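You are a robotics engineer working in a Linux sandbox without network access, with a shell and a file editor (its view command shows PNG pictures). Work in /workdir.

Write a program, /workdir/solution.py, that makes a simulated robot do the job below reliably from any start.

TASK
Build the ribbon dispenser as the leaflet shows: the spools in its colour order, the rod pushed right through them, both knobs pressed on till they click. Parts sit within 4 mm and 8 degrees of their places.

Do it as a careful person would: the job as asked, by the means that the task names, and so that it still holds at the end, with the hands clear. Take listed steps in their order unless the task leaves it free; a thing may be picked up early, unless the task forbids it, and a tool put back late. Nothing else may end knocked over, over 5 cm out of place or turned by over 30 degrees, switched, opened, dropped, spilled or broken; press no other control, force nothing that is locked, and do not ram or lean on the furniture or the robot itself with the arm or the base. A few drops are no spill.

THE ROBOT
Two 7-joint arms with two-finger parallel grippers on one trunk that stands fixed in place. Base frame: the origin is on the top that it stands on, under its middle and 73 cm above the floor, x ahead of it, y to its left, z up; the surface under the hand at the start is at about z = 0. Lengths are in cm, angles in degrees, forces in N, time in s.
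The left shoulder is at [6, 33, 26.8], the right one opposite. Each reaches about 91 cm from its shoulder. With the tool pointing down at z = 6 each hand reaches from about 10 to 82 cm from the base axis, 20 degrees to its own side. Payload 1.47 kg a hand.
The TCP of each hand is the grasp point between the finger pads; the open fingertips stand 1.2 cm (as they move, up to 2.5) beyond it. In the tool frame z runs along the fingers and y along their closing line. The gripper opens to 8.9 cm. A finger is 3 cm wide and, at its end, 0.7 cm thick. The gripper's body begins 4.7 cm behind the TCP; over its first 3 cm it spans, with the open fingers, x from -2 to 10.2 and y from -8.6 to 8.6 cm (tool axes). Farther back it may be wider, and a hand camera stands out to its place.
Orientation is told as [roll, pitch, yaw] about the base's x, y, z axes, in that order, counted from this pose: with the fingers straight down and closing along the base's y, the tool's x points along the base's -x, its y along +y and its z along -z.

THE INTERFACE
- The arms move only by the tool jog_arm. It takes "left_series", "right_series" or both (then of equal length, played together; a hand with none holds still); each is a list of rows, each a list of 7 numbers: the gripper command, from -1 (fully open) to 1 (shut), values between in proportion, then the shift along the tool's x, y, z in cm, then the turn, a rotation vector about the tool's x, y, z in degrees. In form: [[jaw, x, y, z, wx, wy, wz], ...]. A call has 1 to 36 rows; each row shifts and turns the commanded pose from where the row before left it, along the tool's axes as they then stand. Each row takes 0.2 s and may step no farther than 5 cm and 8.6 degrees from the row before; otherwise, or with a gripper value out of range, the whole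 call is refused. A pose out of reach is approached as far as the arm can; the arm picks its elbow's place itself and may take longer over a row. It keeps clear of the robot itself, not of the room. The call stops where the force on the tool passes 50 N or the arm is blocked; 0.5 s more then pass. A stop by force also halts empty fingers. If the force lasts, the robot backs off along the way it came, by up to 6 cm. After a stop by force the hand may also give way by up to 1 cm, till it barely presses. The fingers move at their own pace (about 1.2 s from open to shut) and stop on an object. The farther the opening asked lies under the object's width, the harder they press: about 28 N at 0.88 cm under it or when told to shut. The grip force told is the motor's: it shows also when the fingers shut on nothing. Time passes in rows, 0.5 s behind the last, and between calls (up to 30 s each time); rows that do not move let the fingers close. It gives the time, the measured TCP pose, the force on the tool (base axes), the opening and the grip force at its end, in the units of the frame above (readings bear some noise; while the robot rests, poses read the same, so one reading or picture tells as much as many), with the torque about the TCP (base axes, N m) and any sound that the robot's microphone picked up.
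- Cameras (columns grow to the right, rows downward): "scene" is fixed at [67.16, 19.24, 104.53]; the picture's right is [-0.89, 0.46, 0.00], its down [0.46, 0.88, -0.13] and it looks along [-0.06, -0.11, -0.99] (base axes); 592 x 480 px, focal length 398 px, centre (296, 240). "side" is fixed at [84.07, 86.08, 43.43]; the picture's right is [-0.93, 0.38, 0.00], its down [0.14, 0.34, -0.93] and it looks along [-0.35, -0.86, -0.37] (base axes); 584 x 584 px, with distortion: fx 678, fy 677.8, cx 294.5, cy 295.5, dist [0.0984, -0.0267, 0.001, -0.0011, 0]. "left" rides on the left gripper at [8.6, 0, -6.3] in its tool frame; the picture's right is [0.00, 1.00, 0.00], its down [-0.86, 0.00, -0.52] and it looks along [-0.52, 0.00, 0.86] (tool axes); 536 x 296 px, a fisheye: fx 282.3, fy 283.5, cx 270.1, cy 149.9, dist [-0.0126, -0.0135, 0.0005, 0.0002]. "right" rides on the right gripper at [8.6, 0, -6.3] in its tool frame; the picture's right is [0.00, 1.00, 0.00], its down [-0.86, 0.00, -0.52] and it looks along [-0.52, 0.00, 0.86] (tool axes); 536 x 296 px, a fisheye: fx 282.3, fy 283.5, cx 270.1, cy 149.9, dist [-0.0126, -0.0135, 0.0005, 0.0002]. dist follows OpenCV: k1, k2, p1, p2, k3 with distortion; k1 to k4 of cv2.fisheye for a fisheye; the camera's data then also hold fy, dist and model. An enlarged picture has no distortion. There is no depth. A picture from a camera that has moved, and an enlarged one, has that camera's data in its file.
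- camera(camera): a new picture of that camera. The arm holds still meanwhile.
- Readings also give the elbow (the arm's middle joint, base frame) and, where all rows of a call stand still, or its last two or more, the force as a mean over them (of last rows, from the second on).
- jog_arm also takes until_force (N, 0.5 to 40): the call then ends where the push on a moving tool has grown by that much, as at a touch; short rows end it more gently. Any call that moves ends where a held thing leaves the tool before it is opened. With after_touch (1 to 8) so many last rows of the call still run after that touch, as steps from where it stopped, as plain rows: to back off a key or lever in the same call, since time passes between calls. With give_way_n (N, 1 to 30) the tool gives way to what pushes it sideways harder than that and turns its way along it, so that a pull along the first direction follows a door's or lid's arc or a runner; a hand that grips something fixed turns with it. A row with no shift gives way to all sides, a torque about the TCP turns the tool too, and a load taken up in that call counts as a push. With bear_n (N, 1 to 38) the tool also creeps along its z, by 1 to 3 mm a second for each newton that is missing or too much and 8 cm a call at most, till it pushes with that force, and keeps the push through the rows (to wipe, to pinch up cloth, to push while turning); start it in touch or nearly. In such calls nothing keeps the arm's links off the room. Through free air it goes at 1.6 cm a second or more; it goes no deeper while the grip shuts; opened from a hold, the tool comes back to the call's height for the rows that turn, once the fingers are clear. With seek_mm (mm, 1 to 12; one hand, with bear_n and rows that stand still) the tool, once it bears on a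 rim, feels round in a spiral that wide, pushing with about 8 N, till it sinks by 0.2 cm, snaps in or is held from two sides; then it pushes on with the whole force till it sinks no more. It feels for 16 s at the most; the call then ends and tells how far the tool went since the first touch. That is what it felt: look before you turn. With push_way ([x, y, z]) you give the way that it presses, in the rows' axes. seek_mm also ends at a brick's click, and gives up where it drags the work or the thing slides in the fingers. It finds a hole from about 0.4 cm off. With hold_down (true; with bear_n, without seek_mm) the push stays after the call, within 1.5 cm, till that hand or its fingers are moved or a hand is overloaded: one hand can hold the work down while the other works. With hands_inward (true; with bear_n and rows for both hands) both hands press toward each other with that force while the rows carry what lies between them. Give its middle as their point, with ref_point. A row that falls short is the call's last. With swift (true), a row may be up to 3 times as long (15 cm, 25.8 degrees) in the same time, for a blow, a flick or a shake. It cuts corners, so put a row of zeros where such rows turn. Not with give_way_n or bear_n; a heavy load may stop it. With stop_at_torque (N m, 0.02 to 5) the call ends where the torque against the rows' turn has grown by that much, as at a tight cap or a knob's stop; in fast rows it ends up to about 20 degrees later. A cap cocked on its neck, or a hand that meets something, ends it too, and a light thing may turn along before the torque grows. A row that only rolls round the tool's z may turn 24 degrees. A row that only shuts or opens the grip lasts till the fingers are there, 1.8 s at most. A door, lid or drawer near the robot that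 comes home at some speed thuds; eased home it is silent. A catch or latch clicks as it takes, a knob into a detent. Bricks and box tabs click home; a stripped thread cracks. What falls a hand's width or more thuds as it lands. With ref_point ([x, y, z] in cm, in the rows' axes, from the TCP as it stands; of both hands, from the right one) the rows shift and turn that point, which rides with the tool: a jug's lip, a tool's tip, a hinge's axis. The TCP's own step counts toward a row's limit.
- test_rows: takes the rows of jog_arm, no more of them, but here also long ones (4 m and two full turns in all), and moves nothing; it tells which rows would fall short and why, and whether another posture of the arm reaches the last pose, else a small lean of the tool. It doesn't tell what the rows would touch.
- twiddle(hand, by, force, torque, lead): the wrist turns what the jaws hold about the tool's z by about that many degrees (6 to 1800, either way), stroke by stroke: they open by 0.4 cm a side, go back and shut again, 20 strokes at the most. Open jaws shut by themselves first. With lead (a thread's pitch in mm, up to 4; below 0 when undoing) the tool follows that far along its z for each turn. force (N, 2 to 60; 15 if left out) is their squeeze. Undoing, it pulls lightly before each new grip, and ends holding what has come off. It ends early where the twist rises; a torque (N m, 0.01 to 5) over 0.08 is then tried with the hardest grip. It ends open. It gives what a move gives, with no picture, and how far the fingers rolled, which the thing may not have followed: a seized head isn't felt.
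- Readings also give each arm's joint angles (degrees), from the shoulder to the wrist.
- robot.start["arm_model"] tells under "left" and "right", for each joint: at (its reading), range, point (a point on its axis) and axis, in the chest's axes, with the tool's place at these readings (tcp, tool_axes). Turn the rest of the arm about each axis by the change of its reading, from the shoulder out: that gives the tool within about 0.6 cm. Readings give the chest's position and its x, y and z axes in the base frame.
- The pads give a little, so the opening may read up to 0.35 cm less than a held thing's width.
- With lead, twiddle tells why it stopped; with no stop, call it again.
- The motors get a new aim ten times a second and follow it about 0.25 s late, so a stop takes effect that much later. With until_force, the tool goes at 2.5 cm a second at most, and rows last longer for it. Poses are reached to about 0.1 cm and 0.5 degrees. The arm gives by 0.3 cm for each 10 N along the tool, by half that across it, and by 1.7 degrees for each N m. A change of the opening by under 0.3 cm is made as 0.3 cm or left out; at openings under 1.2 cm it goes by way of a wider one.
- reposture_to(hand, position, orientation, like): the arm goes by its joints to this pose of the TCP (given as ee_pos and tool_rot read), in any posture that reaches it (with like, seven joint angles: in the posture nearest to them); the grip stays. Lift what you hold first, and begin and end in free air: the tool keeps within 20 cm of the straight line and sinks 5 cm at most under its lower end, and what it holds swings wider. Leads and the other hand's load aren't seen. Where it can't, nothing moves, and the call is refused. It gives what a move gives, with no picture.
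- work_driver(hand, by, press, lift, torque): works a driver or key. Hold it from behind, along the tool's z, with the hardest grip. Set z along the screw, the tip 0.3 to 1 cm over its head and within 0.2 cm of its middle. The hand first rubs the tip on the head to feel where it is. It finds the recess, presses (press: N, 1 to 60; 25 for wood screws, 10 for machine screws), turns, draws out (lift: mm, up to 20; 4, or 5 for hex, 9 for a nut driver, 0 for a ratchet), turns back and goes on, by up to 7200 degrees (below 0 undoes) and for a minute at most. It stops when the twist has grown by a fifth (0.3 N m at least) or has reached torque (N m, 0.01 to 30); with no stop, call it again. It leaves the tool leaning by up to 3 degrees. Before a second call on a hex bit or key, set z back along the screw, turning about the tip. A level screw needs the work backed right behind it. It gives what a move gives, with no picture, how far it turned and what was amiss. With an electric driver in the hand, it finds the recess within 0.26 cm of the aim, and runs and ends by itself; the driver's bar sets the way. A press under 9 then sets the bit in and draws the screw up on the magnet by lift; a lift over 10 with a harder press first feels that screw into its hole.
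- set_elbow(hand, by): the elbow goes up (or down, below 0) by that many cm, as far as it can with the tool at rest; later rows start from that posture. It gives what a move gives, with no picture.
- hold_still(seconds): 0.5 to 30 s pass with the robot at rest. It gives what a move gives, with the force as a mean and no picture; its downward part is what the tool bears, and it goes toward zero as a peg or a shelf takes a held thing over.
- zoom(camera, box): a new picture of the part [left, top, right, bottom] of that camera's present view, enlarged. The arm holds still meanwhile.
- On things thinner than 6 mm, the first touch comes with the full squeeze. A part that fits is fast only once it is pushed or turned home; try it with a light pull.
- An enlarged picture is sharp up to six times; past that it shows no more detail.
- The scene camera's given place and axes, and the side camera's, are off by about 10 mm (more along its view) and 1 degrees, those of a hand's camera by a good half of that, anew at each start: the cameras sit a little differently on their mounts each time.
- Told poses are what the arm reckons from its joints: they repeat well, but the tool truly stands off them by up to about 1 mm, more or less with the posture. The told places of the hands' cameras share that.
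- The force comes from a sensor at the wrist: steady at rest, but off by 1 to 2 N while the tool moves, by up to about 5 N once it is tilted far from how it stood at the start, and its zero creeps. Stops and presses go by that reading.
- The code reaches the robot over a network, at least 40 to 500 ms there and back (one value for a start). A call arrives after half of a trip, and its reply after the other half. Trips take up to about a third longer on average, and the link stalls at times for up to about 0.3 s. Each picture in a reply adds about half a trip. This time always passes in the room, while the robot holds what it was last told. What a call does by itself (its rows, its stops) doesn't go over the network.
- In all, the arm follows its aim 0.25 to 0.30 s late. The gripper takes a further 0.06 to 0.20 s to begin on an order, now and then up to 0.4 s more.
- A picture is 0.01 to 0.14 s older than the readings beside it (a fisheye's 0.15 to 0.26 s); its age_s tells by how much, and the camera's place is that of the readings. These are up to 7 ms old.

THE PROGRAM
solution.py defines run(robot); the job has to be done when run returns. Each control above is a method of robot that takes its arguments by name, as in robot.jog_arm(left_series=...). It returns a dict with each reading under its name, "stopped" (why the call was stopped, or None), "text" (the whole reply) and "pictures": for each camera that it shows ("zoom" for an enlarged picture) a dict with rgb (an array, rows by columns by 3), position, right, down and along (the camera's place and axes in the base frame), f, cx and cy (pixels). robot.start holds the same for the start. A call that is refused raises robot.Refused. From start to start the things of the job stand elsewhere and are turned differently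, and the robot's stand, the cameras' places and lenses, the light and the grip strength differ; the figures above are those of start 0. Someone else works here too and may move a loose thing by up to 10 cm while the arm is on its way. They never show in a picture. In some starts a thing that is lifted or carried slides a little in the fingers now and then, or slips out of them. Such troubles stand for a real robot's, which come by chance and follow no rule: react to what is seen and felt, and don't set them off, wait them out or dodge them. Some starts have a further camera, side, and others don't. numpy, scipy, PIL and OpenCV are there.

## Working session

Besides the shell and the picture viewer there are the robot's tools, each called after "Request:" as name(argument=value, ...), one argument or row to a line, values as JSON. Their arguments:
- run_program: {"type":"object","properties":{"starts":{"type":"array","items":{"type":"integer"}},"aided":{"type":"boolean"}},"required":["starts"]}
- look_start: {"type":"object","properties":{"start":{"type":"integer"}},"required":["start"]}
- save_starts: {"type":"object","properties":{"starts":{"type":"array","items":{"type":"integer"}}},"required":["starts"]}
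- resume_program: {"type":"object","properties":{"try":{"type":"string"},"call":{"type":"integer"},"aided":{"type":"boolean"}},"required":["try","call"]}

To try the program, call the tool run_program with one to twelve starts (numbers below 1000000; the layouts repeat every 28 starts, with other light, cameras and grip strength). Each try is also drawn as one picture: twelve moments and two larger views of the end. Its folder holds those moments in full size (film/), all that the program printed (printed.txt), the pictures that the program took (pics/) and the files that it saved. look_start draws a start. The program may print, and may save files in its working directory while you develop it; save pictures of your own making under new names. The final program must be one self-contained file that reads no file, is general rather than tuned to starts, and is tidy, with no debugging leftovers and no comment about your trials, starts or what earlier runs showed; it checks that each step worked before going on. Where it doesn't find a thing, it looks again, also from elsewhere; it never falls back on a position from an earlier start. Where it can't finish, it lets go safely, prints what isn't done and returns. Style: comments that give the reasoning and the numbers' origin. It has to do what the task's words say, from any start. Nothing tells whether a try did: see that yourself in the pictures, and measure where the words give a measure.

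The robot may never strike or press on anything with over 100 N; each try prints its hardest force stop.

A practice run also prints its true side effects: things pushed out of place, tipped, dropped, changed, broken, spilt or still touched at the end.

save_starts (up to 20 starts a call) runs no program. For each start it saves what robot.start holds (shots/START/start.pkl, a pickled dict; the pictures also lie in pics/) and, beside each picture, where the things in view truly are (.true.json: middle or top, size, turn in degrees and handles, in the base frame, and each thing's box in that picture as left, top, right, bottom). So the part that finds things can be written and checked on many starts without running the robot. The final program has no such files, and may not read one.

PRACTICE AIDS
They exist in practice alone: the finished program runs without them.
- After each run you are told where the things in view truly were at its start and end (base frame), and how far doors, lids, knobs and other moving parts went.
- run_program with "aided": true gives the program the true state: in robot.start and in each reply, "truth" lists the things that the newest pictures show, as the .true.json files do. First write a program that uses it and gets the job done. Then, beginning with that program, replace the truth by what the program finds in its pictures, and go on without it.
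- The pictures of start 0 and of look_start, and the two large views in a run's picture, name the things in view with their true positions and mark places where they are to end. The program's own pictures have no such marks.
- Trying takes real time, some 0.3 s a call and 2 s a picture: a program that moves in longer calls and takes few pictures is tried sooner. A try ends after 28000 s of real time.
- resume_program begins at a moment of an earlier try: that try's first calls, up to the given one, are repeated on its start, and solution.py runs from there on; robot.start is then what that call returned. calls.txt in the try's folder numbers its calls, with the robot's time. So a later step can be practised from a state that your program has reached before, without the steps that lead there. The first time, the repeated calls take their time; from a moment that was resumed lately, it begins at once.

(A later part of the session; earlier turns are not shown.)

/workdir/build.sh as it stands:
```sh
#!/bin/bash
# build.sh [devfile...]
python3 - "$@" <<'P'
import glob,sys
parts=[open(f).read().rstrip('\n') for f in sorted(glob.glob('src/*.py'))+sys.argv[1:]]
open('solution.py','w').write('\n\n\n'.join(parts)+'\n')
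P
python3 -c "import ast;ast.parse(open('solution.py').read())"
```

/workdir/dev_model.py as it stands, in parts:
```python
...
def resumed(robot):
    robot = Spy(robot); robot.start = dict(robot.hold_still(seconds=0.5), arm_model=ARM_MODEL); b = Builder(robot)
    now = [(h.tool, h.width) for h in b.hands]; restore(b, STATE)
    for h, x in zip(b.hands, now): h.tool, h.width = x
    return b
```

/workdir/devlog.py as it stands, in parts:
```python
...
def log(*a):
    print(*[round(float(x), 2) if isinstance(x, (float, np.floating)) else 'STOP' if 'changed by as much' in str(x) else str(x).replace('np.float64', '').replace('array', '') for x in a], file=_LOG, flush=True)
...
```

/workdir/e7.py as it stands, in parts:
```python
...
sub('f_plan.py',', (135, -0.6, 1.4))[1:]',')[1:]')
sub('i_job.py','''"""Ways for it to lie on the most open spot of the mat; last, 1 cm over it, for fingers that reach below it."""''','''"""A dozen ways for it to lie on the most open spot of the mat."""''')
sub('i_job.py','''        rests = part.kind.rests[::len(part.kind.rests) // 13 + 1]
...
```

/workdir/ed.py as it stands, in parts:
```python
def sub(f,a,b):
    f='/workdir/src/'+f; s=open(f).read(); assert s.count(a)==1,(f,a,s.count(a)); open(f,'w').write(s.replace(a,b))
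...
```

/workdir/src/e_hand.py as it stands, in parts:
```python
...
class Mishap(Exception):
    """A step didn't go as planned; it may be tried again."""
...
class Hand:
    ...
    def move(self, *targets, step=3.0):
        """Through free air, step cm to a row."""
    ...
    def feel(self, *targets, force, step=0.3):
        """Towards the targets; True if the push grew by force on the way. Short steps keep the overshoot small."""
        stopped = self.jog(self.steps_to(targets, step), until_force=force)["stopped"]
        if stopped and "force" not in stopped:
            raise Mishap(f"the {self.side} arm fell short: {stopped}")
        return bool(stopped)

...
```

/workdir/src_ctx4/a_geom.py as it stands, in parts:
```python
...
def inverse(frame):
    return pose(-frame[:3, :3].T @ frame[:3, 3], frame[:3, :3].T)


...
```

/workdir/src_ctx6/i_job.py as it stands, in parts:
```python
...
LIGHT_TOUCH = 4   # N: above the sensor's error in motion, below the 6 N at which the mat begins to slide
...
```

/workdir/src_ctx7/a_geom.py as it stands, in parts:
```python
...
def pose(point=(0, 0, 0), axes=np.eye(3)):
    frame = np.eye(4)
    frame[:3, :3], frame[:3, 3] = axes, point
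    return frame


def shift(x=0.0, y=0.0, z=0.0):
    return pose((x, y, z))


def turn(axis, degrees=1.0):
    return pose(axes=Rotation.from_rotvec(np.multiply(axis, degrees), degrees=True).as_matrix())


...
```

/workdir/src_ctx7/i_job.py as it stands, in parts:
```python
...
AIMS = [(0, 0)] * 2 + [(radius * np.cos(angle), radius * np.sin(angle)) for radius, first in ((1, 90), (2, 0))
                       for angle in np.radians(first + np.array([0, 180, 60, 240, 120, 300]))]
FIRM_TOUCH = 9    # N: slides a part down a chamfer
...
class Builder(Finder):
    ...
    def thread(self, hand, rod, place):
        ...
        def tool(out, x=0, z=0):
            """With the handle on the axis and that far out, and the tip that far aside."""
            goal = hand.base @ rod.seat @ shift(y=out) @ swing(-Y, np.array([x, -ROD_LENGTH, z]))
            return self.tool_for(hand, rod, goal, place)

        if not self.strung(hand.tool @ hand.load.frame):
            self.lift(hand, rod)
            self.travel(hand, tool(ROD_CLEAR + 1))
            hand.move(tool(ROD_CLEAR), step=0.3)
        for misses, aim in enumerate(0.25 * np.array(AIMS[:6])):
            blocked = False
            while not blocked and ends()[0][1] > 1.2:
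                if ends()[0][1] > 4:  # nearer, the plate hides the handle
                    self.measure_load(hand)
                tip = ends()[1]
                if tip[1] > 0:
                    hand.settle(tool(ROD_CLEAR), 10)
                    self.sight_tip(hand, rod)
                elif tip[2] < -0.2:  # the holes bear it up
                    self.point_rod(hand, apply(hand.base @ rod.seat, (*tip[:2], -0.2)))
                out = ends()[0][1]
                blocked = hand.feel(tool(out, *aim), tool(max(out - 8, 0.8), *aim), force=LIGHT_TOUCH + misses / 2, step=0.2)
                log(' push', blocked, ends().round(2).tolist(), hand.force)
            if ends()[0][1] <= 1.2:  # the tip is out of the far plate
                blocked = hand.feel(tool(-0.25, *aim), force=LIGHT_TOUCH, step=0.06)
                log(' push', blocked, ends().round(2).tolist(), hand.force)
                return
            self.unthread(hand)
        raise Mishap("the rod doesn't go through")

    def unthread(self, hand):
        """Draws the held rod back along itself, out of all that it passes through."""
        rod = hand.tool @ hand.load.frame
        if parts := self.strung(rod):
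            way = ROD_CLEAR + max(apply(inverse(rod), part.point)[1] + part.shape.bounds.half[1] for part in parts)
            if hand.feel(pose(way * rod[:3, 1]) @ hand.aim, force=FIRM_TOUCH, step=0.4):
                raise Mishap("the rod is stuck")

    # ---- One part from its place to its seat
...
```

Request:
resume_program(
  try="025_start1010",
  call=421,
)

```text
start 1010: the program ran to its end; ended at 845 s after 48 calls; force stops 0; side effects: rb rod is still touched; picture: runs/029_start1010/film.png
truly, at the start (base frame, cm): dispenser end plate middle [44.0, -32.0, 4.7], turned 90.0 degrees; dispenser end plate middle [44.0, -26.0, 4.7], turned 90.0 degrees; red ribbon spool middle [57.3, -24.8, 4.0], turned 90.0 degrees; orange ribbon spool middle [57.3, 25.0, 4.0], turned 90.0 degrees; yellow ribbon spool middle [57.3, -33.2, 4.0], turned 90.0 degrees; green ribbon spool middle [57.3, 16.6, 4.0], turned 90.0 degrees; teal ribbon spool middle [57.3, -20.6, 4.0], turned 90.0 degrees; blue ribbon spool middle [57.3, 33.4, 4.0], turned 90.0 degrees; purple ribbon spool middle [57.3, -37.4, 4.0], turned 90.0 degrees; pink ribbon spool middle [57.3, 29.2, 4.0], turned 90.0 degrees; white ribbon spool middle [57.3, -29.0, 4.0], turned 90.0 degrees; black ribbon spool middle [57.3, 20.8, 4.0], turned 90.0 degrees; dispenser rod middle [53.9, -2.0, 3.1], turned 90.0 degrees; ribbon guide bar middle [60.0, -2.0, 1.6], turned 90.0 degrees; push-on knob middle [48.0, 20.0, 2.0], turned 90.0 degrees; push-on knob middle [48.0, 27.0, 2.0], turned 90.0 degrees
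truly, at the end (base frame, cm): dispenser end plate middle [41.1, -14.7, 4.9], turned 90.0 degrees; dispenser end plate middle [41.0, 10.9, 4.9], turned 90.0 degrees; red ribbon spool middle [40.9, -12.6, 4.8], turned 90.0 degrees; orange ribbon spool middle [41.1, -10.2, 4.8], turned 90.0 degrees; yellow ribbon spool middle [41.0, -7.9, 4.8], turned 90.0 degrees; green ribbon spool middle [41.1, -5.4, 4.8], turned 90.0 degrees; teal ribbon spool middle [41.1, -3.1, 4.8], turned 90.0 degrees; blue ribbon spool middle [41.1, -0.7, 4.8], turned 90.0 degrees; purple ribbon spool middle [40.9, 1.6, 4.8], turned 90.0 degrees; pink ribbon spool middle [41.1, 4.0, 4.8], turned 90.0 degrees; white ribbon spool middle [41.1, 6.3, 4.8], turned 90.0 degrees; black ribbon spool middle [41.2, 8.7, 4.8], turned 90.0 degrees; dispenser rod middle [41.0, 22.9, 4.8], turned 90.0 degrees; ribbon guide bar middle [60.0, -2.0, 1.6], turned 90.0 degrees; push-on knob middle [48.0, 20.0, 2.0], turned 90.0 degrees; push-on knob middle [48.0, 27.0, 2.0], turned 90.0 degrees
(array([0., 0., 1.]), 0.6, 1) True [40.84 39.98  6.7 ] [ 0.  -1.  -0.3]
out 4 [41.1  42.03  6.65] [ 0.2 -0.3 -0.5]
in False [41.16 37.61  6.62] [ 0.2 -0.2 -0.5]
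out 0 [41.07 41.98  6.64] [ 0.  -0.2 -0.2]
in False [41.11 37.62  6.66] [ 0.1 -0.2 -0.6]
out 0 [41.13 42.03  6.67] [ 0.1 -0.3 -0.4]
in True [41.07 38.31  6.62] [ 0.2 -1.1 -0.5]
(array([1., 0., 0.]), 0.6, 1) True [41.11 38.7   6.96] [ 0.1 -1.4  0. ]
out 9 [41.1  41.97  6.75] [-0.1 -0.2 -0.5]
in False [41.13 37.55  6.76] [ 0.  -0.1 -0.3]
out 0 [41.12 42.04  6.7 ] [-0.1 -0.4 -0.5]
in False [41.09 37.6   6.71] [-0.2 -0.1 -0.5]
out 0 [41.18 42.01  6.74] [ 0.1 -0.4 -0.5]
in False [41.13 37.65  6.73] [ 0.  -0.1 -0.3]
out 0 [41.15 42.07  6.76] [-0.1 -0.5 -0.6]
in False [41.07 37.7   6.68] [ 0.  -0.5 -0.3]
out 0 [41.13 42.09  6.74] [ 0.3  0.  -0.6]
in False [41.05 37.67  6.65] [-0.1 -0.2 -0.7]
out 0 [41.14 42.19  6.72] [ 0.2 -0.4 -0.2]
in False [41.12 37.78  6.66] [ 0.  -0.1 -0.1]
out 0 [41.17 42.04  6.7 ] [ 0.1 -0.4 -0.3]
in False [41.08 37.62  6.67] [ 0.1  0.  -0.3]
out 0 [41.12 42.08  6.74] [ 0.1 -0.2 -0.5]
in False [41.14 37.69  6.74] [ 0.  -0.4 -0.5]
out 0 [41.15 42.14  6.73] [ 0.5  0.  -0.3]
in False [41.13 37.73  6.68] [ 0.3 -0.3 -0.6]
out 0 [41.1  42.16  6.74] [-0.1 -0.2 -0.4]
in False [41.14 37.76  6.76] [ 0.3  0.2 -0.1]
out 0 [41.16 42.04  6.7 ] [ 0.3 -0.2 -0.2]
in False [41.07 37.61  6.7 ] [ 0.1 -0.2 -0.4]
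```

```bash
cd /workdir; cat runs/029_start1010/printed.txt | head -24
```

```text
(array([0., 0., 1.]), 0.6, 1) True [40.84 39.98  6.7 ] [ 0.  -1.  -0.3]
out 4 [41.1  42.03  6.65] [ 0.2 -0.3 -0.5]
in False [41.16 37.61  6.62] [ 0.2 -0.2 -0.5]
out 0 [41.07 41.98  6.64] [ 0.  -0.2 -0.2]
in False [41.11 37.62  6.66] [ 0.1 -0.2 -0.6]
out 0 [41.13 42.03  6.67] [ 0.1 -0.3 -0.4]
in True [41.07 38.31  6.62] [ 0.2 -1.1 -0.5]
(array([1., 0., 0.]), 0.6, 1) True [41.11 38.7   6.96] [ 0.1 -1.4  0. ]
out 9 [41.1  41.97  6.75] [-0.1 -0.2 -0.5]
in False [41.13 37.55  6.76] [ 0.  -0.1 -0.3]
out 0 [41.12 42.04  6.7 ] [-0.1 -0.4 -0.5]
in False [41.09 37.6   6.71] [-0.2 -0.1 -0.5]
out 0 [41.18 42.01  6.74] [ 0.1 -0.4 -0.5]
in False [41.13 37.65  6.73] [ 0.  -0.1 -0.3]
out 0 [41.15 42.07  6.76] [-0.1 -0.5 -0.6]
in False [41.07 37.7   6.68] [ 0.  -0.5 -0.3]
out 0 [41.13 42.09  6.74] [ 0.3  0.  -0.6]
in False [41.05 37.67  6.65] [-0.1 -0.2 -0.7]
out 0 [41.14 42.19  6.72] [ 0.2 -0.4 -0.2]
in False [41.12 37.78  6.66] [ 0.  -0.1 -0.1]
out 0 [41.17 42.04  6.7 ] [ 0.1 -0.4 -0.3]
in False [41.08 37.62  6.67] [ 0.1  0.  -0.3]
out 0 [41.12 42.08  6.74] [ 0.1 -0.2 -0.5]
in False [41.14 37.69  6.74] [ 0.  -0.4 -0.5]
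```

```bash
cd /workdir; cat > dev_res.py <<'P'
def run(robot):
    b = resumed(robot); h = b.hands[0]; T = h.tool.copy()
    def show(tag, r):
        print(tag, r, h.tool[:3, 3], h.force)
    tip = pose(T[:3, 3] + (0, -29.3, -1.9)); hd = pose(T[:3, 3] + (0, 0, -1.9))
    for P, axis, ang in [(tip, Y, 10), (tip, Y, -10), (hd, X, 0.8), (hd, X, -0.8), (hd, Z, 0.8), (hd, Z, -0.8), (tip, Z, 2.5), (tip, X, 2.5)]:
        A = P @ turn(axis, ang) @ inverse(P) @ T
        h.move(A, step=0.3)
        show(('tip' if P is tip else 'hd', axis, ang), h.feel(shift(y=0.45) @ A, force=3, step=0.1))
        show('   fwd', h.feel(shift(y=-1.0) @ A, force=3, step=0.1))
P
./build.sh devlog.py dev_model.py dev_res.py
```

```text
(no output)
```

Request:
resume_program(
  try="025_start1010",
  call=421,
)

```text
start 1010: the program ran to its end; ended at 754 s after 27 calls; force stops 0; side effects: rb rod is still touched; picture: runs/030_start1010/film.png
truly, at the start (base frame, cm): dispenser end plate middle [44.0, -32.0, 4.7], turned 90.0 degrees; dispenser end plate middle [44.0, -26.0, 4.7], turned 90.0 degrees; red ribbon spool middle [57.3, -24.8, 4.0], turned 90.0 degrees; orange ribbon spool middle [57.3, 25.0, 4.0], turned 90.0 degrees; yellow ribbon spool middle [57.3, -33.2, 4.0], turned 90.0 degrees; green ribbon spool middle [57.3, 16.6, 4.0], turned 90.0 degrees; teal ribbon spool middle [57.3, -20.6, 4.0], turned 90.0 degrees; blue ribbon spool middle [57.3, 33.4, 4.0], turned 90.0 degrees; purple ribbon spool middle [57.3, -37.4, 4.0], turned 90.0 degrees; pink ribbon spool middle [57.3, 29.2, 4.0], turned 90.0 degrees; white ribbon spool middle [57.3, -29.0, 4.0], turned 90.0 degrees; black ribbon spool middle [57.3, 20.8, 4.0], turned 90.0 degrees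; dispenser rod middle [53.9, -2.0, 3.1], turned 90.0 degrees; ribbon guide bar middle [60.0, -2.0, 1.6], turned 90.0 degrees; push-on knob middle [48.0, 20.0, 2.0], turned 90.0 degrees; push-on knob middle [48.0, 27.0, 2.0], turned 90.0 degrees
truly, at the end (base frame, cm): dispenser end plate middle [41.1, -14.9, 4.9], turned 90.0 degrees; dispenser end plate middle [41.0, 10.7, 5.2], turned 90.0 degrees; red ribbon spool middle [40.9, -12.8, 4.8], turned 90.0 degrees; orange ribbon spool middle [41.1, -10.4, 4.8], turned 90.0 degrees; yellow ribbon spool middle [41.0, -8.0, 4.8], turned 90.0 degrees; green ribbon spool middle [41.1, -5.6, 4.8], turned 90.0 degrees; teal ribbon spool middle [41.2, -3.3, 4.8], turned 90.0 degrees; blue ribbon spool middle [41.1, -0.9, 4.8], turned 90.0 degrees; purple ribbon spool middle [40.9, 1.4, 4.8], turned 90.0 degrees; pink ribbon spool middle [41.1, 3.8, 4.8], turned 90.0 degrees; white ribbon spool middle [41.1, 6.1, 4.8], turned 90.0 degrees; black ribbon spool middle [41.2, 8.5, 4.8], turned 90.0 degrees; dispenser rod middle [41.0, 24.9, 5.6], turned 90.0 degrees; ribbon guide bar middle [60.0, -2.0, 1.6], turned 90.0 degrees; push-on knob middle [48.0, 20.0, 2.0], turned 90.0 degrees; push-on knob middle [48.0, 27.0, 2.0], turned 90.0 degrees
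('tip', array([0., 1., 0.]), 10) True [41.52 39.77  6.69] [ 0.2 -0.5  0.1]
   fwd True [41.49 39.58  6.71] [0.3 0.8 0. ]
('tip', array([0., 1., 0.]), -10) True [40.81 39.84  6.64] [-0.3  0.6  0. ]
   fwd True [40.81 39.58  6.63] [-0.3 -0.8 -0.2]
('hd', array([1., 0., 0.]), 0.8) True [41.08 39.79  6.73] [ 0.3 -0.6  0.6]
   fwd True [41.04 39.57  6.71] [ 0.6  0.  -0.6]
('hd', array([1., 0., 0.]), -0.8) False [41.02 40.06  6.63] [ 0.4 -1.9 -0.5]
   fwd True [41.07 39.39  6.71] [ 0.  -1.1 -0.7]
('hd', array([0., 0., 1.]), 0.8) True [41.08 39.93  6.64] [ 0.   0.8 -0.2]
   fwd True [41.08 39.6   6.62] [ 0.3 -1.2 -0.5]
('hd', array([0., 0., 1.]), -0.8) True [41.2  39.86  6.74] [ 0.6 -0.8 -0.2]
   fwd True [41.16 39.63  6.76] [ 0.8 -1.1 -0.2]
('tip', array([0., 0., 1.]), 2.5) True [39.8  39.86  6.61] [-0.1 -1.   0. ]
   fwd True [39.82 39.58  6.7 ] [ 0.4 -1.3 -0.6]
('tip', array([1., 0., 0.]), 2.5) True [41.1  39.8   7.97] [-0.2  0.6 -0.2]
   fwd True [41.07 39.53  7.97] [ 0.5 -1.  -0.6]
```

```bash
cd /workdir; for d in runs/01[4-9]_* runs/02[0-5]_*; do [ -f $d/log.txt ] && grep -q "push True\|push STOP" $d/log.txt && { echo $d; grep " push " $d/log.txt | head -9 | cut -c1-100; }; done 2>/dev/null | awk '/^runs/{printf "\n%s: ",$0; next} {printf "%s%s ", substr($2,1,1), $7}'; echo; grep -l " push " runs/*/log.txt | wc -l
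```

```text
runs/014_start1: F0.84 T0.64 
runs/014_start10: T0.01 F-0.31 
runs/014_start11: T-0.29 T-0.29 
runs/014_start15: T0.05 T0.15 
runs/014_start3: T0.49 F0.08 
runs/014_start5: F0.33 T0.13 
runs/014_start6: F-0. T-0.22 
runs/014_start7: T0.08 T-0.02 
runs/014_start8: T-0.42 T-0.32 
runs/014_start9: T0.11 T0.31 
runs/018_start1015: F-7.31, F-15.96, F-24.68, F-27.13, T-27.86, 
runs/018_start1016: F-7.2, F-15.94, F-24.52, F-27.2, T-27.87, 
runs/018_start1034: F-7.26, F-15.96, F-24.64, F-27.2, T-27.92, 
runs/018_start1037: F-7.58, F-16.33, F-25.02, F-27.16, T-27.96, 
runs/021_start1023: F-7.39, F-15.82, F-24.76, F-27.14, T-27.89, 
runs/021_start1030: F-7.39, F-15.85, F-24.55, F-27.27, T-27.91, 
runs/021_start1035: F-7.31, T-9.54, T-9.22, T-9.0, T-8.87, T-8.86, T-8.78, T-8.57, T-8.65, 
runs/021_start1046: F-7.43, F-16.0, F-24.7, T-24.51, T-24.68, T-23.9, T-22.56, T-21.96, T-21.3, 
runs/021_start1062: F-7.13, F-16.14, F-24.7, F-27.23, T-27.62, F-26.83, T-27.04, T-26.47, F-26.99, 
runs/021_start1067: F-7.42, F-15.98, F-24.55, F-27.06, T-27.64, F-27.08, T-27.65, T-27.66, T-27.68, 
runs/022_start1035: T-0.2, F-6.88, F-15.06, F-7.04, F-15.36, F-23.57, F-27.09, T-27.82, 
runs/023_start1019: F-6.99, F-15.37, F-23.32, F-27.14, T-27.83, 
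runs/023_start1021: F-6.75, F-14.84, F-22.83, F-27.17, T-28.01, 
runs/023_start1024: F-6.88, F-15.04, F-23.17, F-27.27, T-28.0, 
runs/023_start1026: F-6.92, F-15.3, F-23.5, F-27.25, T-28.01, 
runs/023_start1027: F-6.95, F-14.94, F-23.01, F-27.23, T-27.98, 
runs/023_start1074: F-6.74, F-14.81, F-22.99, F-27.24, T-27.93, 
runs/025_start1010: T-1.26, T-0.97, F-6.83, F-14.92, F-22.68, F-27.01, F-28.04, 
runs/025_start1014: F-6.95, F-15.31, F-23.46, F-27.25, T-28.06, 
runs/025_start1017: F-6.98, F-15.35, F-23.52, F-27.23, T-28.04, 
runs/025_start1051: F-6.85, F-14.79, F-22.71, F-27.12, T-27.89, 
runs/025_start1052: F-6.96, F-15.2, F-23.4, T-25.93, F-7.0, F-15.36, F-23.56, F-27.15, F-28.18, 
runs/025_start1102: F-6.83, F-14.8, F-22.78, F-27.16, T-27.92, 
runs/025_start1123: F-7.02, F-15.32, F-23.44, T-25.85, F-6.96, F-15.14, F-23.18, F-27.16, T-27.96, 
41
```

```bash
cd /workdir; python3 - <<'P'
from ed import *
sub('i_job.py','''            if hand.feel(pose(way * rod[:3, 1]) @ hand.aim, force=FIRM_TOUCH, step=0.4):
                raise Mishap("the rod is stuck")
''','''            end = pose(way * rod[:3, 1]) @ hand.aim
            # Where it binds in a hole, a steady pull would drag the mat along; short tugs gain some mm each.
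            if all(hand.feel(end, force=LIGHT_TOUCH + 2, step=0.5) for _ in range(15)):
                raise Mishap("the rod is stuck")
''')
sub('i_job.py','enumerate(0.25 * np.array(AIMS[:6]))','enumerate(0.2 * np.array(AIMS[:6]))')
sub('i_job.py','''                blocked = hand.feel(tool(-0.25, *aim), force=LIGHT_TOUCH, step=0.06)
                log(' push', blocked, ''','''                hand.feel(tool(-0.25, *aim), force=LIGHT_TOUCH, step=0.06)
                log(' push', 'end', ''')
P
./build.sh devlog.py
```

```text
(no output)
```

Request:
run_program(
  starts=[1040,1045,1049,1078,1080,1054,1151,1038,1079,1055],
)

```text
start 1040: the program ran to its end; ended at 1356 s after 883 calls; force stops 0; side effects: none; picture: runs/031_start1040/film.png
truly, at the start (base frame, cm): dispenser end plate middle [44.0, -32.0, 4.7], turned 90.0 degrees; dispenser end plate middle [44.0, -26.0, 4.7], turned 90.0 degrees; red ribbon spool middle [57.2, -24.8, 4.0], turned 90.0 degrees; orange ribbon spool middle [57.3, 25.0, 4.0], turned 90.0 degrees; yellow ribbon spool middle [57.2, -33.2, 4.0], turned 90.0 degrees; green ribbon spool middle [57.3, 16.6, 4.0], turned 90.0 degrees; teal ribbon spool middle [57.2, -20.6, 4.0], turned 90.0 degrees; blue ribbon spool middle [57.3, 33.4, 4.0], turned 90.0 degrees; purple ribbon spool middle [57.2, -37.4, 4.0], turned 90.0 degrees; pink ribbon spool middle [57.3, 29.2, 4.0], turned 90.0 degrees; white ribbon spool middle [57.2, -29.0, 4.0], turned 90.0 degrees; black ribbon spool middle [57.3, 20.8, 4.0], turned 90.0 degrees; dispenser rod middle [53.9, -2.1, 3.1], turned 90.0 degrees; ribbon guide bar middle [60.0, -2.0, 1.6], turned 90.0 degrees; push-on knob middle [48.0, 20.0, 2.0], turned 90.0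 degrees; push-on knob middle [48.0, 27.0, 2.0], turned 90.0 degrees
truly, at the end (base frame, cm): dispenser end plate middle [41.2, -14.8, 4.9], turned 90.0 degrees; dispenser end plate middle [41.1, 10.8, 4.9], turned 90.0 degrees; red ribbon spool middle [41.1, -12.7, 4.8], turned 90.0 degrees; orange ribbon spool middle [40.9, -10.2, 4.8], turned 90.0 degrees; yellow ribbon spool middle [41.1, -7.9, 4.8], turned 90.0 degrees; green ribbon spool middle [41.2, -5.6, 4.8], turned 90.0 degrees; teal ribbon spool middle [41.0, -3.2, 4.8], turned 90.0 degrees; blue ribbon spool middle [41.0, -0.9, 4.8], turned 90.0 degrees; purple ribbon spool middle [41.1, 1.5, 4.8], turned 90.0 degrees; pink ribbon spool middle [41.1, 3.9, 4.8], turned 90.0 degrees; white ribbon spool middle [41.0, 6.3, 4.8], turned 90.0 degrees; black ribbon spool middle [41.1, 8.6, 4.8], turned 90.0 degrees; dispenser rod middle [41.1, -1.6, 4.6], turned 90.0 degrees; ribbon guide bar middle [46.3, -2.1, 4.1], turned 90.0 degrees; push-on knob middle [46.3, -12.5, 5.5], turned 60.0 degrees; push-on knob middle [46.3, 8.5, 5.5], turned 60.0 degrees
yellow spool: the right arm fell short: stopped in row 5 (right hand): the held thing left the tool; the commanded pose is now the measured one
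green spool: the left arm fell short: stopped in row 1 (left hand): the held thing left the tool; the commanded pose is now the measured one
The dispenser is built.

start 1045: the program ran to its end; ended at 35 s after 28 calls; force stops 0; side effects: none; picture: runs/031_start1045/film.png
truly, at the start (base frame, cm): dispenser end plate middle [44.0, -32.0, 4.7], turned 90.0 degrees; dispenser end plate middle [44.0, -26.0, 4.7], turned 90.0 degrees; red ribbon spool middle [57.3, -24.8, 4.0], turned 90.0 degrees; orange ribbon spool middle [57.3, 25.0, 4.0], turned 90.0 degrees; yellow ribbon spool middle [57.3, -33.2, 4.0], turned 90.0 degrees; green ribbon spool middle [57.3, 16.6, 4.0], turned 90.0 degrees; teal ribbon spool middle [57.3, -20.6, 4.0], turned 90.0 degrees; blue ribbon spool middle [57.3, 33.4, 4.0], turned 90.0 degrees; purple ribbon spool middle [57.3, -37.4, 4.0], turned 90.0 degrees; pink ribbon spool middle [57.3, 29.2, 4.0], turned 90.0 degrees; white ribbon spool middle [57.3, -29.0, 4.0], turned 90.0 degrees; black ribbon spool middle [57.3, 20.8, 4.0], turned 90.0 degrees; dispenser rod middle [53.9, -2.0, 3.1], turned 90.0 degrees; ribbon guide bar middle [60.0, -2.0, 1.6], turned 90.0 degrees; push-on knob middle [48.0, 20.0, 2.0], turned 90.0 degrees; push-on knob middle [48.0, 27.0, 2.0], turned 90.0 degrees
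truly, at the end (base frame, cm): dispenser end plate middle [44.0, -32.0, 4.7], turned 90.0 degrees; dispenser end plate middle [44.0, -26.0, 4.7], turned 90.0 degrees; red ribbon spool middle [57.3, -24.8, 4.0], turned 90.0 degrees; orange ribbon spool middle [57.3, 25.0, 4.0], turned 90.0 degrees; yellow ribbon spool middle [57.3, -33.2, 4.0], turned 90.0 degrees; green ribbon spool middle [57.3, 16.6, 4.0], turned 90.0 degrees; teal ribbon spool middle [57.3, -20.6, 4.0], turned 90.0 degrees; blue ribbon spool middle [57.3, 33.4, 4.0], turned 90.0 degrees; purple ribbon spool middle [57.3, -37.4, 4.0], turned 90.0 degrees; pink ribbon spool middle [57.3, 29.2, 4.0], turned 90.0 degrees; white ribbon spool middle [57.3, -29.0, 4.0], turned 90.0 degrees; black ribbon spool middle [57.3, 20.8, 4.0], turned 90.0 degrees; dispenser rod middle [53.9, -2.0, 3.1], turned 90.0 degrees; ribbon guide bar middle [60.0, -2.0, 1.6], turned 90.0 degrees; push-on knob middle [48.0, 20.0, 2.0], turned 90.0 degrees; push-on knob middle [48.0, 27.0, 2.0], turned 90.0 degrees
Looking again: the left camera's views of the base don't agree
Stopped: the left camera's views of the base don't agree
Not done: all of it.

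start 1049: the program ran to its end; ended at 1516 s after 912 calls; force stops 0; side effects: none; picture: runs/031_start1049/film.png
truly, at the start (base frame, cm): dispenser end plate middle [44.0, -32.0, 4.7], turned 90.0 degrees; dispenser end plate middle [44.0, -26.0, 4.7], turned 90.0 degrees; red ribbon spool middle [57.2, -24.8, 4.0], turned 90.0 degrees; orange ribbon spool middle [57.3, 25.0, 4.0], turned 90.0 degrees; yellow ribbon spool middle [57.2, -33.2, 4.0], turned 90.0 degrees; green ribbon spool middle [57.3, 16.6, 4.0], turned 90.0 degrees; teal ribbon spool middle [57.2, -20.6, 4.0], turned 90.0 degrees; blue ribbon spool middle [57.3, 33.4, 4.0], turned 90.0 degrees; purple ribbon spool middle [57.2, -37.4, 4.0], turned 90.0 degrees; pink ribbon spool middle [57.3, 29.2, 4.0], turned 90.0 degrees; white ribbon spool middle [57.2, -29.0, 4.0], turned 90.0 degrees; black ribbon spool middle [57.3, 20.8, 4.0], turned 90.0 degrees; dispenser rod middle [53.9, -2.1, 3.1], turned 90.0 degrees; ribbon guide bar middle [60.0, -2.0, 1.6], turned 90.0 degrees; push-on knob middle [48.0, 20.0, 2.0], turned 90.0 degrees; push-on knob middle [48.0, 27.0, 2.0], turned 90.0 degrees
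truly, at the end (base frame, cm): dispenser end plate middle [41.2, -14.9, 4.9], turned 90.0 degrees; dispenser end plate middle [41.1, 10.7, 4.9], turned 90.0 degrees; red ribbon spool middle [41.1, -12.7, 4.8], turned 90.0 degrees; orange ribbon spool middle [41.2, -10.4, 4.8], turned 90.0 degrees; yellow ribbon spool middle [41.2, -7.9, 4.8], turned 90.0 degrees; green ribbon spool middle [41.0, -5.6, 4.8], turned 89.0 degrees; teal ribbon spool middle [41.1, -3.3, 4.8], turned 90.0 degrees; blue ribbon spool middle [41.2, -1.0, 4.8], turned 90.0 degrees; purple ribbon spool middle [41.1, 1.4, 4.8], turned 90.0 degrees; pink ribbon spool middle [40.9, 3.7, 4.8], turned 90.0 degrees; white ribbon spool middle [40.9, 6.2, 4.8], turned 90.0 degrees; black ribbon spool middle [41.1, 8.6, 4.8], turned 90.0 degrees; dispenser rod middle [41.2, -1.7, 4.6], turned 90.0 degrees; ribbon guide bar middle [46.3, -2.1, 4.1], turned 90.0 degrees; push-on knob middle [46.3, -12.6, 5.5], turned -160.0 degrees; push-on knob middle [46.3, 8.4, 5.5], turned 60.0 degrees
first knob: the left arm fell short: stopped in row 7 (left hand): the held thing left the tool; the commanded pose is now the measured one
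first knob: the first knob isn't in its place yet
first knob: the fingers missed the first knob
The dispenser is built.

start 1078: the program ran to its end; ended at 1332 s after 708 calls; force stops 0; side effects: none; picture: runs/031_start1078/film.png
truly, at the start (base frame, cm): dispenser end plate middle [44.0, -32.0, 4.7], turned 90.0 degrees; dispenser end plate middle [44.0, -26.0, 4.7], turned 90.0 degrees; red ribbon spool middle [57.3, -24.8, 4.0], turned 90.0 degrees; orange ribbon spool middle [57.3, 25.0, 4.0], turned 90.0 degrees; yellow ribbon spool middle [57.3, -33.2, 4.0], turned 90.0 degrees; green ribbon spool middle [57.3, 16.6, 4.0], turned 90.0 degrees; teal ribbon spool middle [57.3, -20.6, 4.0], turned 90.0 degrees; blue ribbon spool middle [57.3, 33.4, 4.0], turned 90.0 degrees; purple ribbon spool middle [57.3, -37.4, 4.0], turned 90.0 degrees; pink ribbon spool middle [57.3, 29.2, 4.0], turned 90.0 degrees; white ribbon spool middle [57.3, -29.0, 4.0], turned 90.0 degrees; black ribbon spool middle [57.3, 20.8, 4.0], turned 90.0 degrees; dispenser rod middle [53.9, -2.0, 3.1], turned 90.0 degrees; ribbon guide bar middle [60.0, -2.0, 1.6], turned 90.0 degrees; push-on knob middle [48.0, 20.0, 2.0], turned 90.0 degrees; push-on knob middle [48.0, 27.0, 2.0], turned 90.0 degrees
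truly, at the end (base frame, cm): dispenser end plate middle [41.2, 10.8, 4.9], turned 90.0 degrees; dispenser end plate middle [41.2, -14.8, 4.9], turned 90.0 degrees; red ribbon spool middle [41.1, -12.7, 4.8], turned 90.0 degrees; orange ribbon spool middle [41.2, -10.2, 4.8], turned 90.0 degrees; yellow ribbon spool middle [41.1, -8.0, 4.8], turned 90.0 degrees; green ribbon spool middle [41.1, -5.6, 4.8], turned 91.0 degrees; teal ribbon spool middle [41.1, -3.3, 4.8], turned 90.0 degrees; blue ribbon spool middle [41.1, -0.9, 4.8], turned 90.0 degrees; purple ribbon spool middle [41.0, 1.5, 4.8], turned 91.0 degrees; pink ribbon spool middle [41.1, 3.8, 4.8], turned 90.0 degrees; white ribbon spool middle [41.1, 6.2, 4.8], turned 90.0 degrees; black ribbon spool middle [41.1, 8.6, 4.8], turned 90.0 degrees; dispenser rod middle [41.2, -1.7, 4.6], turned 90.0 degrees; ribbon guide bar middle [46.3, -2.1, 4.1], turned 90.0 degrees; push-on knob middle [46.3, -12.5, 5.5], turned 60.0 degrees; push-on knob middle [46.3, 8.5, 5.5], turned 60.0 degrees
The dispenser is built.

start 1080: the program ran to its end; ended at 1060 s after 720 calls; force stops 0; side effects: none; picture: runs/031_start1080/film.png
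truly, at the start (base frame, cm): dispenser end plate middle [44.0, -32.0, 4.7], turned 90.0 degrees; dispenser end plate middle [44.0, -26.0, 4.7], turned 90.0 degrees; red ribbon spool middle [57.2, -24.8, 4.0], turned 90.0 degrees; orange ribbon spool middle [57.3, 25.0, 4.0], turned 90.0 degrees; yellow ribbon spool middle [57.2, -33.2, 4.0], turned 90.0 degrees; green ribbon spool middle [57.3, 16.6, 4.0], turned 90.0 degrees; teal ribbon spool middle [57.2, -20.6, 4.0], turned 90.0 degrees; blue ribbon spool middle [57.3, 33.4, 4.0], turned 90.0 degrees; purple ribbon spool middle [57.2, -37.4, 4.0], turned 90.0 degrees; pink ribbon spool middle [57.3, 29.2, 4.0], turned 90.0 degrees; white ribbon spool middle [57.2, -29.0, 4.0], turned 90.0 degrees; black ribbon spool middle [57.3, 20.8, 4.0], turned 90.0 degrees; dispenser rod middle [53.9, -2.1, 3.1], turned 90.0 degrees; ribbon guide bar middle [60.0, -2.0, 1.6], turned 90.0 degrees; push-on knob middle [48.0, 20.0, 2.0], turned 90.0 degrees; push-on knob middle [48.0, 27.0, 2.0], turned 90.0 degrees
truly, at the end (base frame, cm): dispenser end plate middle [41.0, -14.8, 4.9], turned 90.0 degrees; dispenser end plate middle [41.0, 10.8, 4.9], turned 90.0 degrees; red ribbon spool middle [41.0, -12.6, 4.8], turned 90.0 degrees; orange ribbon spool middle [41.1, -10.3, 4.8], turned 90.0 degrees; yellow ribbon spool middle [41.1, -7.9, 4.8], turned 90.0 degrees; green ribbon spool middle [40.9, -5.6, 4.8], turned 90.0 degrees; teal ribbon spool middle [40.9, -3.2, 4.8], turned 90.0 degrees; blue ribbon spool middle [41.0, -0.9, 4.8], turned 90.0 degrees; purple ribbon spool middle [41.1, 1.5, 4.8], turned 90.0 degrees; pink ribbon spool middle [41.0, 3.9, 4.8], turned 90.0 degrees; white ribbon spool middle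 [41.0, 6.2, 4.8], turned 90.0 degrees; black ribbon spool middle [41.2, 8.6, 4.8], turned 90.0 degrees; dispenser rod middle [41.0, -1.6, 4.6], turned 90.0 degrees; ribbon guide bar middle [46.2, -2.0, 4.1], turned 90.0 degrees; push-on knob middle [46.2, 8.5, 5.5], turned 74.0 degrees; push-on knob middle [46.2, -12.5, 5.5], turned 45.0 degrees
The dispenser is built.

start 1054: the program ran to its end; ended at 1249 s after 710 calls; force stops 0; side effects: none; picture: runs/031_start1054/film.png
truly, at the start (base frame, cm): dispenser end plate middle [44.0, -32.0, 4.7], turned 90.0 degrees; dispenser end plate middle [44.0, -26.0, 4.7], turned 90.0 degrees; red ribbon spool middle [57.2, -24.8, 4.0], turned 90.0 degrees; orange ribbon spool middle [57.3, 25.0, 4.0], turned 90.0 degrees; yellow ribbon spool middle [57.2, -33.2, 4.0], turned 90.0 degrees; green ribbon spool middle [57.3, 16.6, 4.0], turned 90.0 degrees; teal ribbon spool middle [57.2, -20.6, 4.0], turned 90.0 degrees; blue ribbon spool middle [57.3, 33.4, 4.0], turned 90.0 degrees; purple ribbon spool middle [57.2, -37.4, 4.0], turned 90.0 degrees; pink ribbon spool middle [57.3, 29.2, 4.0], turned 90.0 degrees; white ribbon spool middle [57.2, -29.0, 4.0], turned 90.0 degrees; black ribbon spool middle [57.3, 20.8, 4.0], turned 90.0 degrees; dispenser rod middle [53.9, -2.1, 3.1], turned 90.0 degrees; ribbon guide bar middle [60.0, -2.0, 1.6], turned 90.0 degrees; push-on knob middle [48.0, 20.0, 2.0], turned 90.0 degrees; push-on knob middle [48.0, 27.0, 2.0], turned 90.0 degrees
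truly, at the end (base frame, cm): dispenser end plate middle [41.2, -14.8, 4.9], turned 90.0 degrees; dispenser end plate middle [41.1, 10.8, 4.9], turned 90.0 degrees; red ribbon spool middle [41.0, -12.7, 4.8], turned 90.0 degrees; orange ribbon spool middle [41.1, -10.3, 4.8], turned 90.0 degrees; yellow ribbon spool middle [41.2, -8.0, 4.8], turned 90.0 degrees; green ribbon spool middle [41.2, -5.6, 4.8], turned 90.0 degrees; teal ribbon spool middle [41.1, -3.2, 4.8], turned 90.0 degrees; blue ribbon spool middle [41.3, -0.9, 4.8], turned 90.0 degrees; purple ribbon spool middle [41.0, 1.5, 4.8], turned 90.0 degrees; pink ribbon spool middle [41.0, 3.9, 4.8], turned 90.0 degrees; white ribbon spool middle [40.9, 6.2, 4.8], turned 90.0 degrees; black ribbon spool middle [41.3, 8.5, 4.8], turned 90.0 degrees; dispenser rod middle [41.2, -1.6, 4.6], turned 90.0 degrees; ribbon guide bar middle [46.4, -2.1, 4.1], turned 90.0 degrees; push-on knob middle [46.3, 8.5, 5.5], turned 75.0 degrees; push-on knob middle [46.3, -12.5, 5.5], turned 45.0 degrees
The dispenser is built.

start 1151: the program ran to its end; ended at 1178 s after 719 calls; force stops 0; side effects: none; picture: runs/031_start1151/film.png
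truly, at the start (base frame, cm): dispenser end plate middle [75.0, -41.0, 4.7], turned 135.0 degrees; dispenser end plate middle [70.7, -36.8, 4.7], turned 135.0 degrees; red ribbon spool middle [79.2, -26.6, 4.0], turned 135.0 degrees; orange ribbon spool middle [44.0, 8.7, 4.0], turned 135.0 degrees; yellow ribbon spool middle [85.2, -32.5, 4.0], turned 135.0 degrees; green ribbon spool middle [50.0, 2.7, 4.0], turned 135.0 degrees; teal ribbon spool middle [76.3, -23.6, 4.0], turned 135.0 degrees; blue ribbon spool middle [38.1, 14.6, 4.0], turned 135.0 degrees; purple ribbon spool middle [88.1, -35.5, 4.0], turned 135.0 degrees; pink ribbon spool middle [41.0, 11.6, 4.0], turned 135.0 degrees; white ribbon spool middle [82.2, -29.5, 4.0], turned 135.0 degrees; black ribbon spool middle [47.0, 5.7, 4.0], turned 135.0 degrees; dispenser rod middle [60.8, -12.8, 3.1], turned 135.0 degrees; ribbon guide bar middle [65.1, -8.5, 1.6], turned 135.0 degrees; push-on knob middle [41.0, -1.4, 2.0], turned 135.0 degrees; push-on knob middle [36.1, 3.5, 2.0], turned 135.0 degrees
truly, at the end (base frame, cm): dispenser end plate middle [60.7, -30.9, 4.9], turned 135.0 degrees; dispenser end plate middle [42.6, -12.8, 4.9], turned 135.0 degrees; red ribbon spool middle [59.3, -29.3, 4.8], turned 135.0 degrees; orange ribbon spool middle [57.6, -27.7, 4.8], turned 135.0 degrees; yellow ribbon spool middle [55.8, -26.0, 4.8], turned 135.0 degrees; green ribbon spool middle [54.1, -24.4, 4.8], turned 135.0 degrees; teal ribbon spool middle [52.3, -22.8, 4.8], turned 135.0 degrees; blue ribbon spool middle [50.8, -21.1, 4.8], turned 135.0 degrees; purple ribbon spool middle [49.0, -19.4, 4.8], turned 135.0 degrees; pink ribbon spool middle [47.4, -17.8, 4.8], turned 135.0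 degrees; white ribbon spool middle [46.0, -15.9, 4.8], turned 135.0 degrees; black ribbon spool middle [44.2, -14.4, 4.8], turned 135.0 degrees; dispenser rod middle [51.5, -21.6, 4.6], turned 135.0 degrees; ribbon guide bar middle [55.3, -18.2, 4.1], turned 135.0 degrees; push-on knob middle [47.9, -10.8, 5.5], turned 120.0 degrees; push-on knob middle [62.8, -25.6, 5.5], turned 90.0 degrees
The dispenser is built.

start 1038: the program ran to its end; ended at 1001 s after 622 calls; force stops 0; side effects: none; picture: runs/031_start1038/film.png
truly, at the start (base frame, cm): dispenser end plate middle [44.0, -32.0, 4.7], turned 90.0 degrees; dispenser end plate middle [44.0, -26.0, 4.7], turned 90.0 degrees; red ribbon spool middle [57.3, -24.8, 4.0], turned 90.0 degrees; orange ribbon spool middle [57.3, 25.0, 4.0], turned 90.0 degrees; yellow ribbon spool middle [57.3, -33.2, 4.0], turned 90.0 degrees; green ribbon spool middle [57.3, 16.6, 4.0], turned 90.0 degrees; teal ribbon spool middle [57.3, -20.6, 4.0], turned 90.0 degrees; blue ribbon spool middle [57.3, 33.4, 4.0], turned 90.0 degrees; purple ribbon spool middle [57.3, -37.4, 4.0], turned 90.0 degrees; pink ribbon spool middle [57.3, 29.2, 4.0], turned 90.0 degrees; white ribbon spool middle [57.3, -29.0, 4.0], turned 90.0 degrees; black ribbon spool middle [57.3, 20.8, 4.0], turned 90.0 degrees; dispenser rod middle [53.9, -2.0, 3.1], turned 90.0 degrees; ribbon guide bar middle [60.0, -2.0, 1.6], turned 90.0 degrees; push-on knob middle [48.0, 20.0, 2.0], turned 90.0 degrees; push-on knob middle [48.0, 27.0, 2.0], turned 90.0 degrees
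truly, at the end (base frame, cm): dispenser end plate middle [41.1, -14.9, 4.9], turned 90.0 degrees; dispenser end plate middle [41.0, 10.7, 4.9], turned 90.0 degrees; red ribbon spool middle [41.2, -12.7, 4.8], turned 90.0 degrees; orange ribbon spool middle [41.1, -10.4, 4.8], turned 90.0 degrees; yellow ribbon spool middle [40.9, -8.0, 4.8], turned 90.0 degrees; green ribbon spool middle [41.2, -5.7, 4.8], turned 90.0 degrees; teal ribbon spool middle [41.1, -3.3, 4.8], turned 90.0 degrees; blue ribbon spool middle [41.0, -0.9, 4.8], turned 90.0 degrees; purple ribbon spool middle [40.9, 1.4, 4.8], turned 90.0 degrees; pink ribbon spool middle [41.1, 3.7, 4.8], turned 90.0 degrees; white ribbon spool middle [40.9, 6.1, 4.8], turned 90.0 degrees; black ribbon spool middle [40.9, 8.5, 4.8], turned 90.0 degrees; dispenser rod middle [41.0, -1.7, 4.6], turned 90.0 degrees; ribbon guide bar middle [46.2, -2.1, 4.1], turned 90.0 degrees; push-on knob middle [46.3, -12.6, 5.5], turned 63.0 degrees; push-on knob middle [46.3, 8.4, 5.5], turned 60.0 degrees
first knob: the first knob isn't where it should be
The dispenser is built.

start 1079: the program ran to its end; ended at 1207 s after 665 calls; force stops 0; side effects: none; picture: runs/031_start1079/film.png
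truly, at the start (base frame, cm): dispenser end plate middle [44.0, -42.0, 4.7], turned 90.0 degrees; dispenser end plate middle [44.0, -36.0, 4.7], turned 90.0 degrees; red ribbon spool middle [57.3, -34.8, 4.0], turned 90.0 degrees; orange ribbon spool middle [57.3, 15.0, 4.0], turned 90.0 degrees; yellow ribbon spool middle [57.3, -43.2, 4.0], turned 90.0 degrees; green ribbon spool middle [57.3, 6.6, 4.0], turned 90.0 degrees; teal ribbon spool middle [57.3, -30.6, 4.0], turned 90.0 degrees; blue ribbon spool middle [57.3, 23.4, 4.0], turned 90.0 degrees; purple ribbon spool middle [57.3, -47.4, 4.0], turned 90.0 degrees; pink ribbon spool middle [57.3, 19.2, 4.0], turned 90.0 degrees; white ribbon spool middle [57.3, -39.0, 4.0], turned 90.0 degrees; black ribbon spool middle [57.3, 10.8, 4.0], turned 90.0 degrees; dispenser rod middle [53.9, -12.0, 3.1], turned 90.0 degrees; ribbon guide bar middle [60.0, -12.0, 1.6], turned 90.0 degrees; push-on knob middle [48.0, 10.0, 2.0], turned 90.0 degrees; push-on knob middle [48.0, 17.0, 2.0], turned 90.0 degrees
truly, at the end (base frame, cm): dispenser end plate middle [41.1, -24.8, 4.9], turned 90.0 degrees; dispenser end plate middle [41.1, 0.8, 4.9], turned 90.0 degrees; red ribbon spool middle [41.1, -22.6, 4.8], turned 90.0 degrees; orange ribbon spool middle [40.9, -20.3, 4.8], turned 89.0 degrees; yellow ribbon spool middle [41.0, -18.0, 4.8], turned 90.0 degrees; green ribbon spool middle [41.2, -15.6, 4.8], turned 90.0 degrees; teal ribbon spool middle [41.1, -13.2, 4.8], turned 90.0 degrees; blue ribbon spool middle [41.2, -10.8, 4.8], turned 90.0 degrees; purple ribbon spool middle [41.1, -8.5, 4.8], turned 90.0 degrees; pink ribbon spool middle [41.0, -6.1, 4.8], turned 90.0 degrees; white ribbon spool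 middle [40.9, -3.8, 4.8], turned 90.0 degrees; black ribbon spool middle [40.9, -1.5, 4.8], turned 90.0 degrees; dispenser rod middle [41.1, -11.6, 4.6], turned 90.0 degrees; ribbon guide bar middle [46.3, -12.0, 4.1], turned 90.0 degrees; push-on knob middle [46.3, -22.5, 5.5], turned 61.0 degrees; push-on knob middle [46.3, -1.5, 5.5], turned 74.0 degrees
The dispenser is built.

start 1055: the program ran to its end; ended at 1318 s after 979 calls; force stops 0; side effects: none; picture: runs/031_start1055/film.png
truly, at the start (base frame, cm): dispenser end plate middle [44.0, -32.0, 4.7], turned 90.0 degrees; dispenser end plate middle [44.0, -26.0, 4.7], turned 90.0 degrees; red ribbon spool middle [57.3, -24.8, 4.0], turned 90.0 degrees; orange ribbon spool middle [57.3, 25.0, 4.0], turned 90.0 degrees; yellow ribbon spool middle [57.3, -33.2, 4.0], turned 90.0 degrees; green ribbon spool middle [57.3, 16.6, 4.0], turned 90.0 degrees; teal ribbon spool middle [57.3, -20.6, 4.0], turned 90.0 degrees; blue ribbon spool middle [57.3, 33.4, 4.0], turned 90.0 degrees; purple ribbon spool middle [57.3, -37.4, 4.0], turned 90.0 degrees; pink ribbon spool middle [57.3, 29.2, 4.0], turned 90.0 degrees; white ribbon spool middle [57.3, -29.0, 4.0], turned 90.0 degrees; black ribbon spool middle [57.3, 20.8, 4.0], turned 90.0 degrees; dispenser rod middle [53.9, -2.0, 3.1], turned 90.0 degrees; ribbon guide bar middle [60.0, -2.0, 1.6], turned 90.0 degrees; push-on knob middle [48.0, 20.0, 2.0], turned 90.0 degrees; push-on knob middle [48.0, 27.0, 2.0], turned 90.0 degrees
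truly, at the end (base frame, cm): dispenser end plate middle [41.2, -15.6, 4.9], turned 90.0 degrees; dispenser end plate middle [41.1, 10.0, 4.9], turned 90.0 degrees; red ribbon spool middle [41.2, -13.4, 4.8], turned 90.0 degrees; orange ribbon spool middle [41.1, -11.0, 4.8], turned 90.0 degrees; yellow ribbon spool middle [41.1, -8.7, 4.8], turned 90.0 degrees; green ribbon spool middle [41.1, -6.4, 4.8], turned 90.0 degrees; teal ribbon spool middle [41.1, -4.0, 4.8], turned 90.0 degrees; blue ribbon spool middle [41.2, -1.7, 4.8], turned 90.0 degrees; purple ribbon spool middle [41.2, 0.7, 4.8], turned 90.0 degrees; pink ribbon spool middle [41.0, 3.1, 4.8], turned 90.0 degrees; white ribbon spool middle [40.9, 5.4, 4.8], turned 90.0 degrees; black ribbon spool middle [41.0, 7.7, 4.8], turned 90.0 degrees; dispenser rod middle [41.1, -2.4, 4.6], turned 90.0 degrees; ribbon guide bar middle [46.3, -2.8, 4.1], turned 90.0 degrees; push-on knob middle [46.3, -13.3, 5.5], turned 60.0 degrees; push-on knob middle [46.3, 7.7, 5.5], turned 60.0 degrees
guide bar: the guide bar doesn't go in
guide bar: the guide bar isn't where it should be
The dispenser is built.
```

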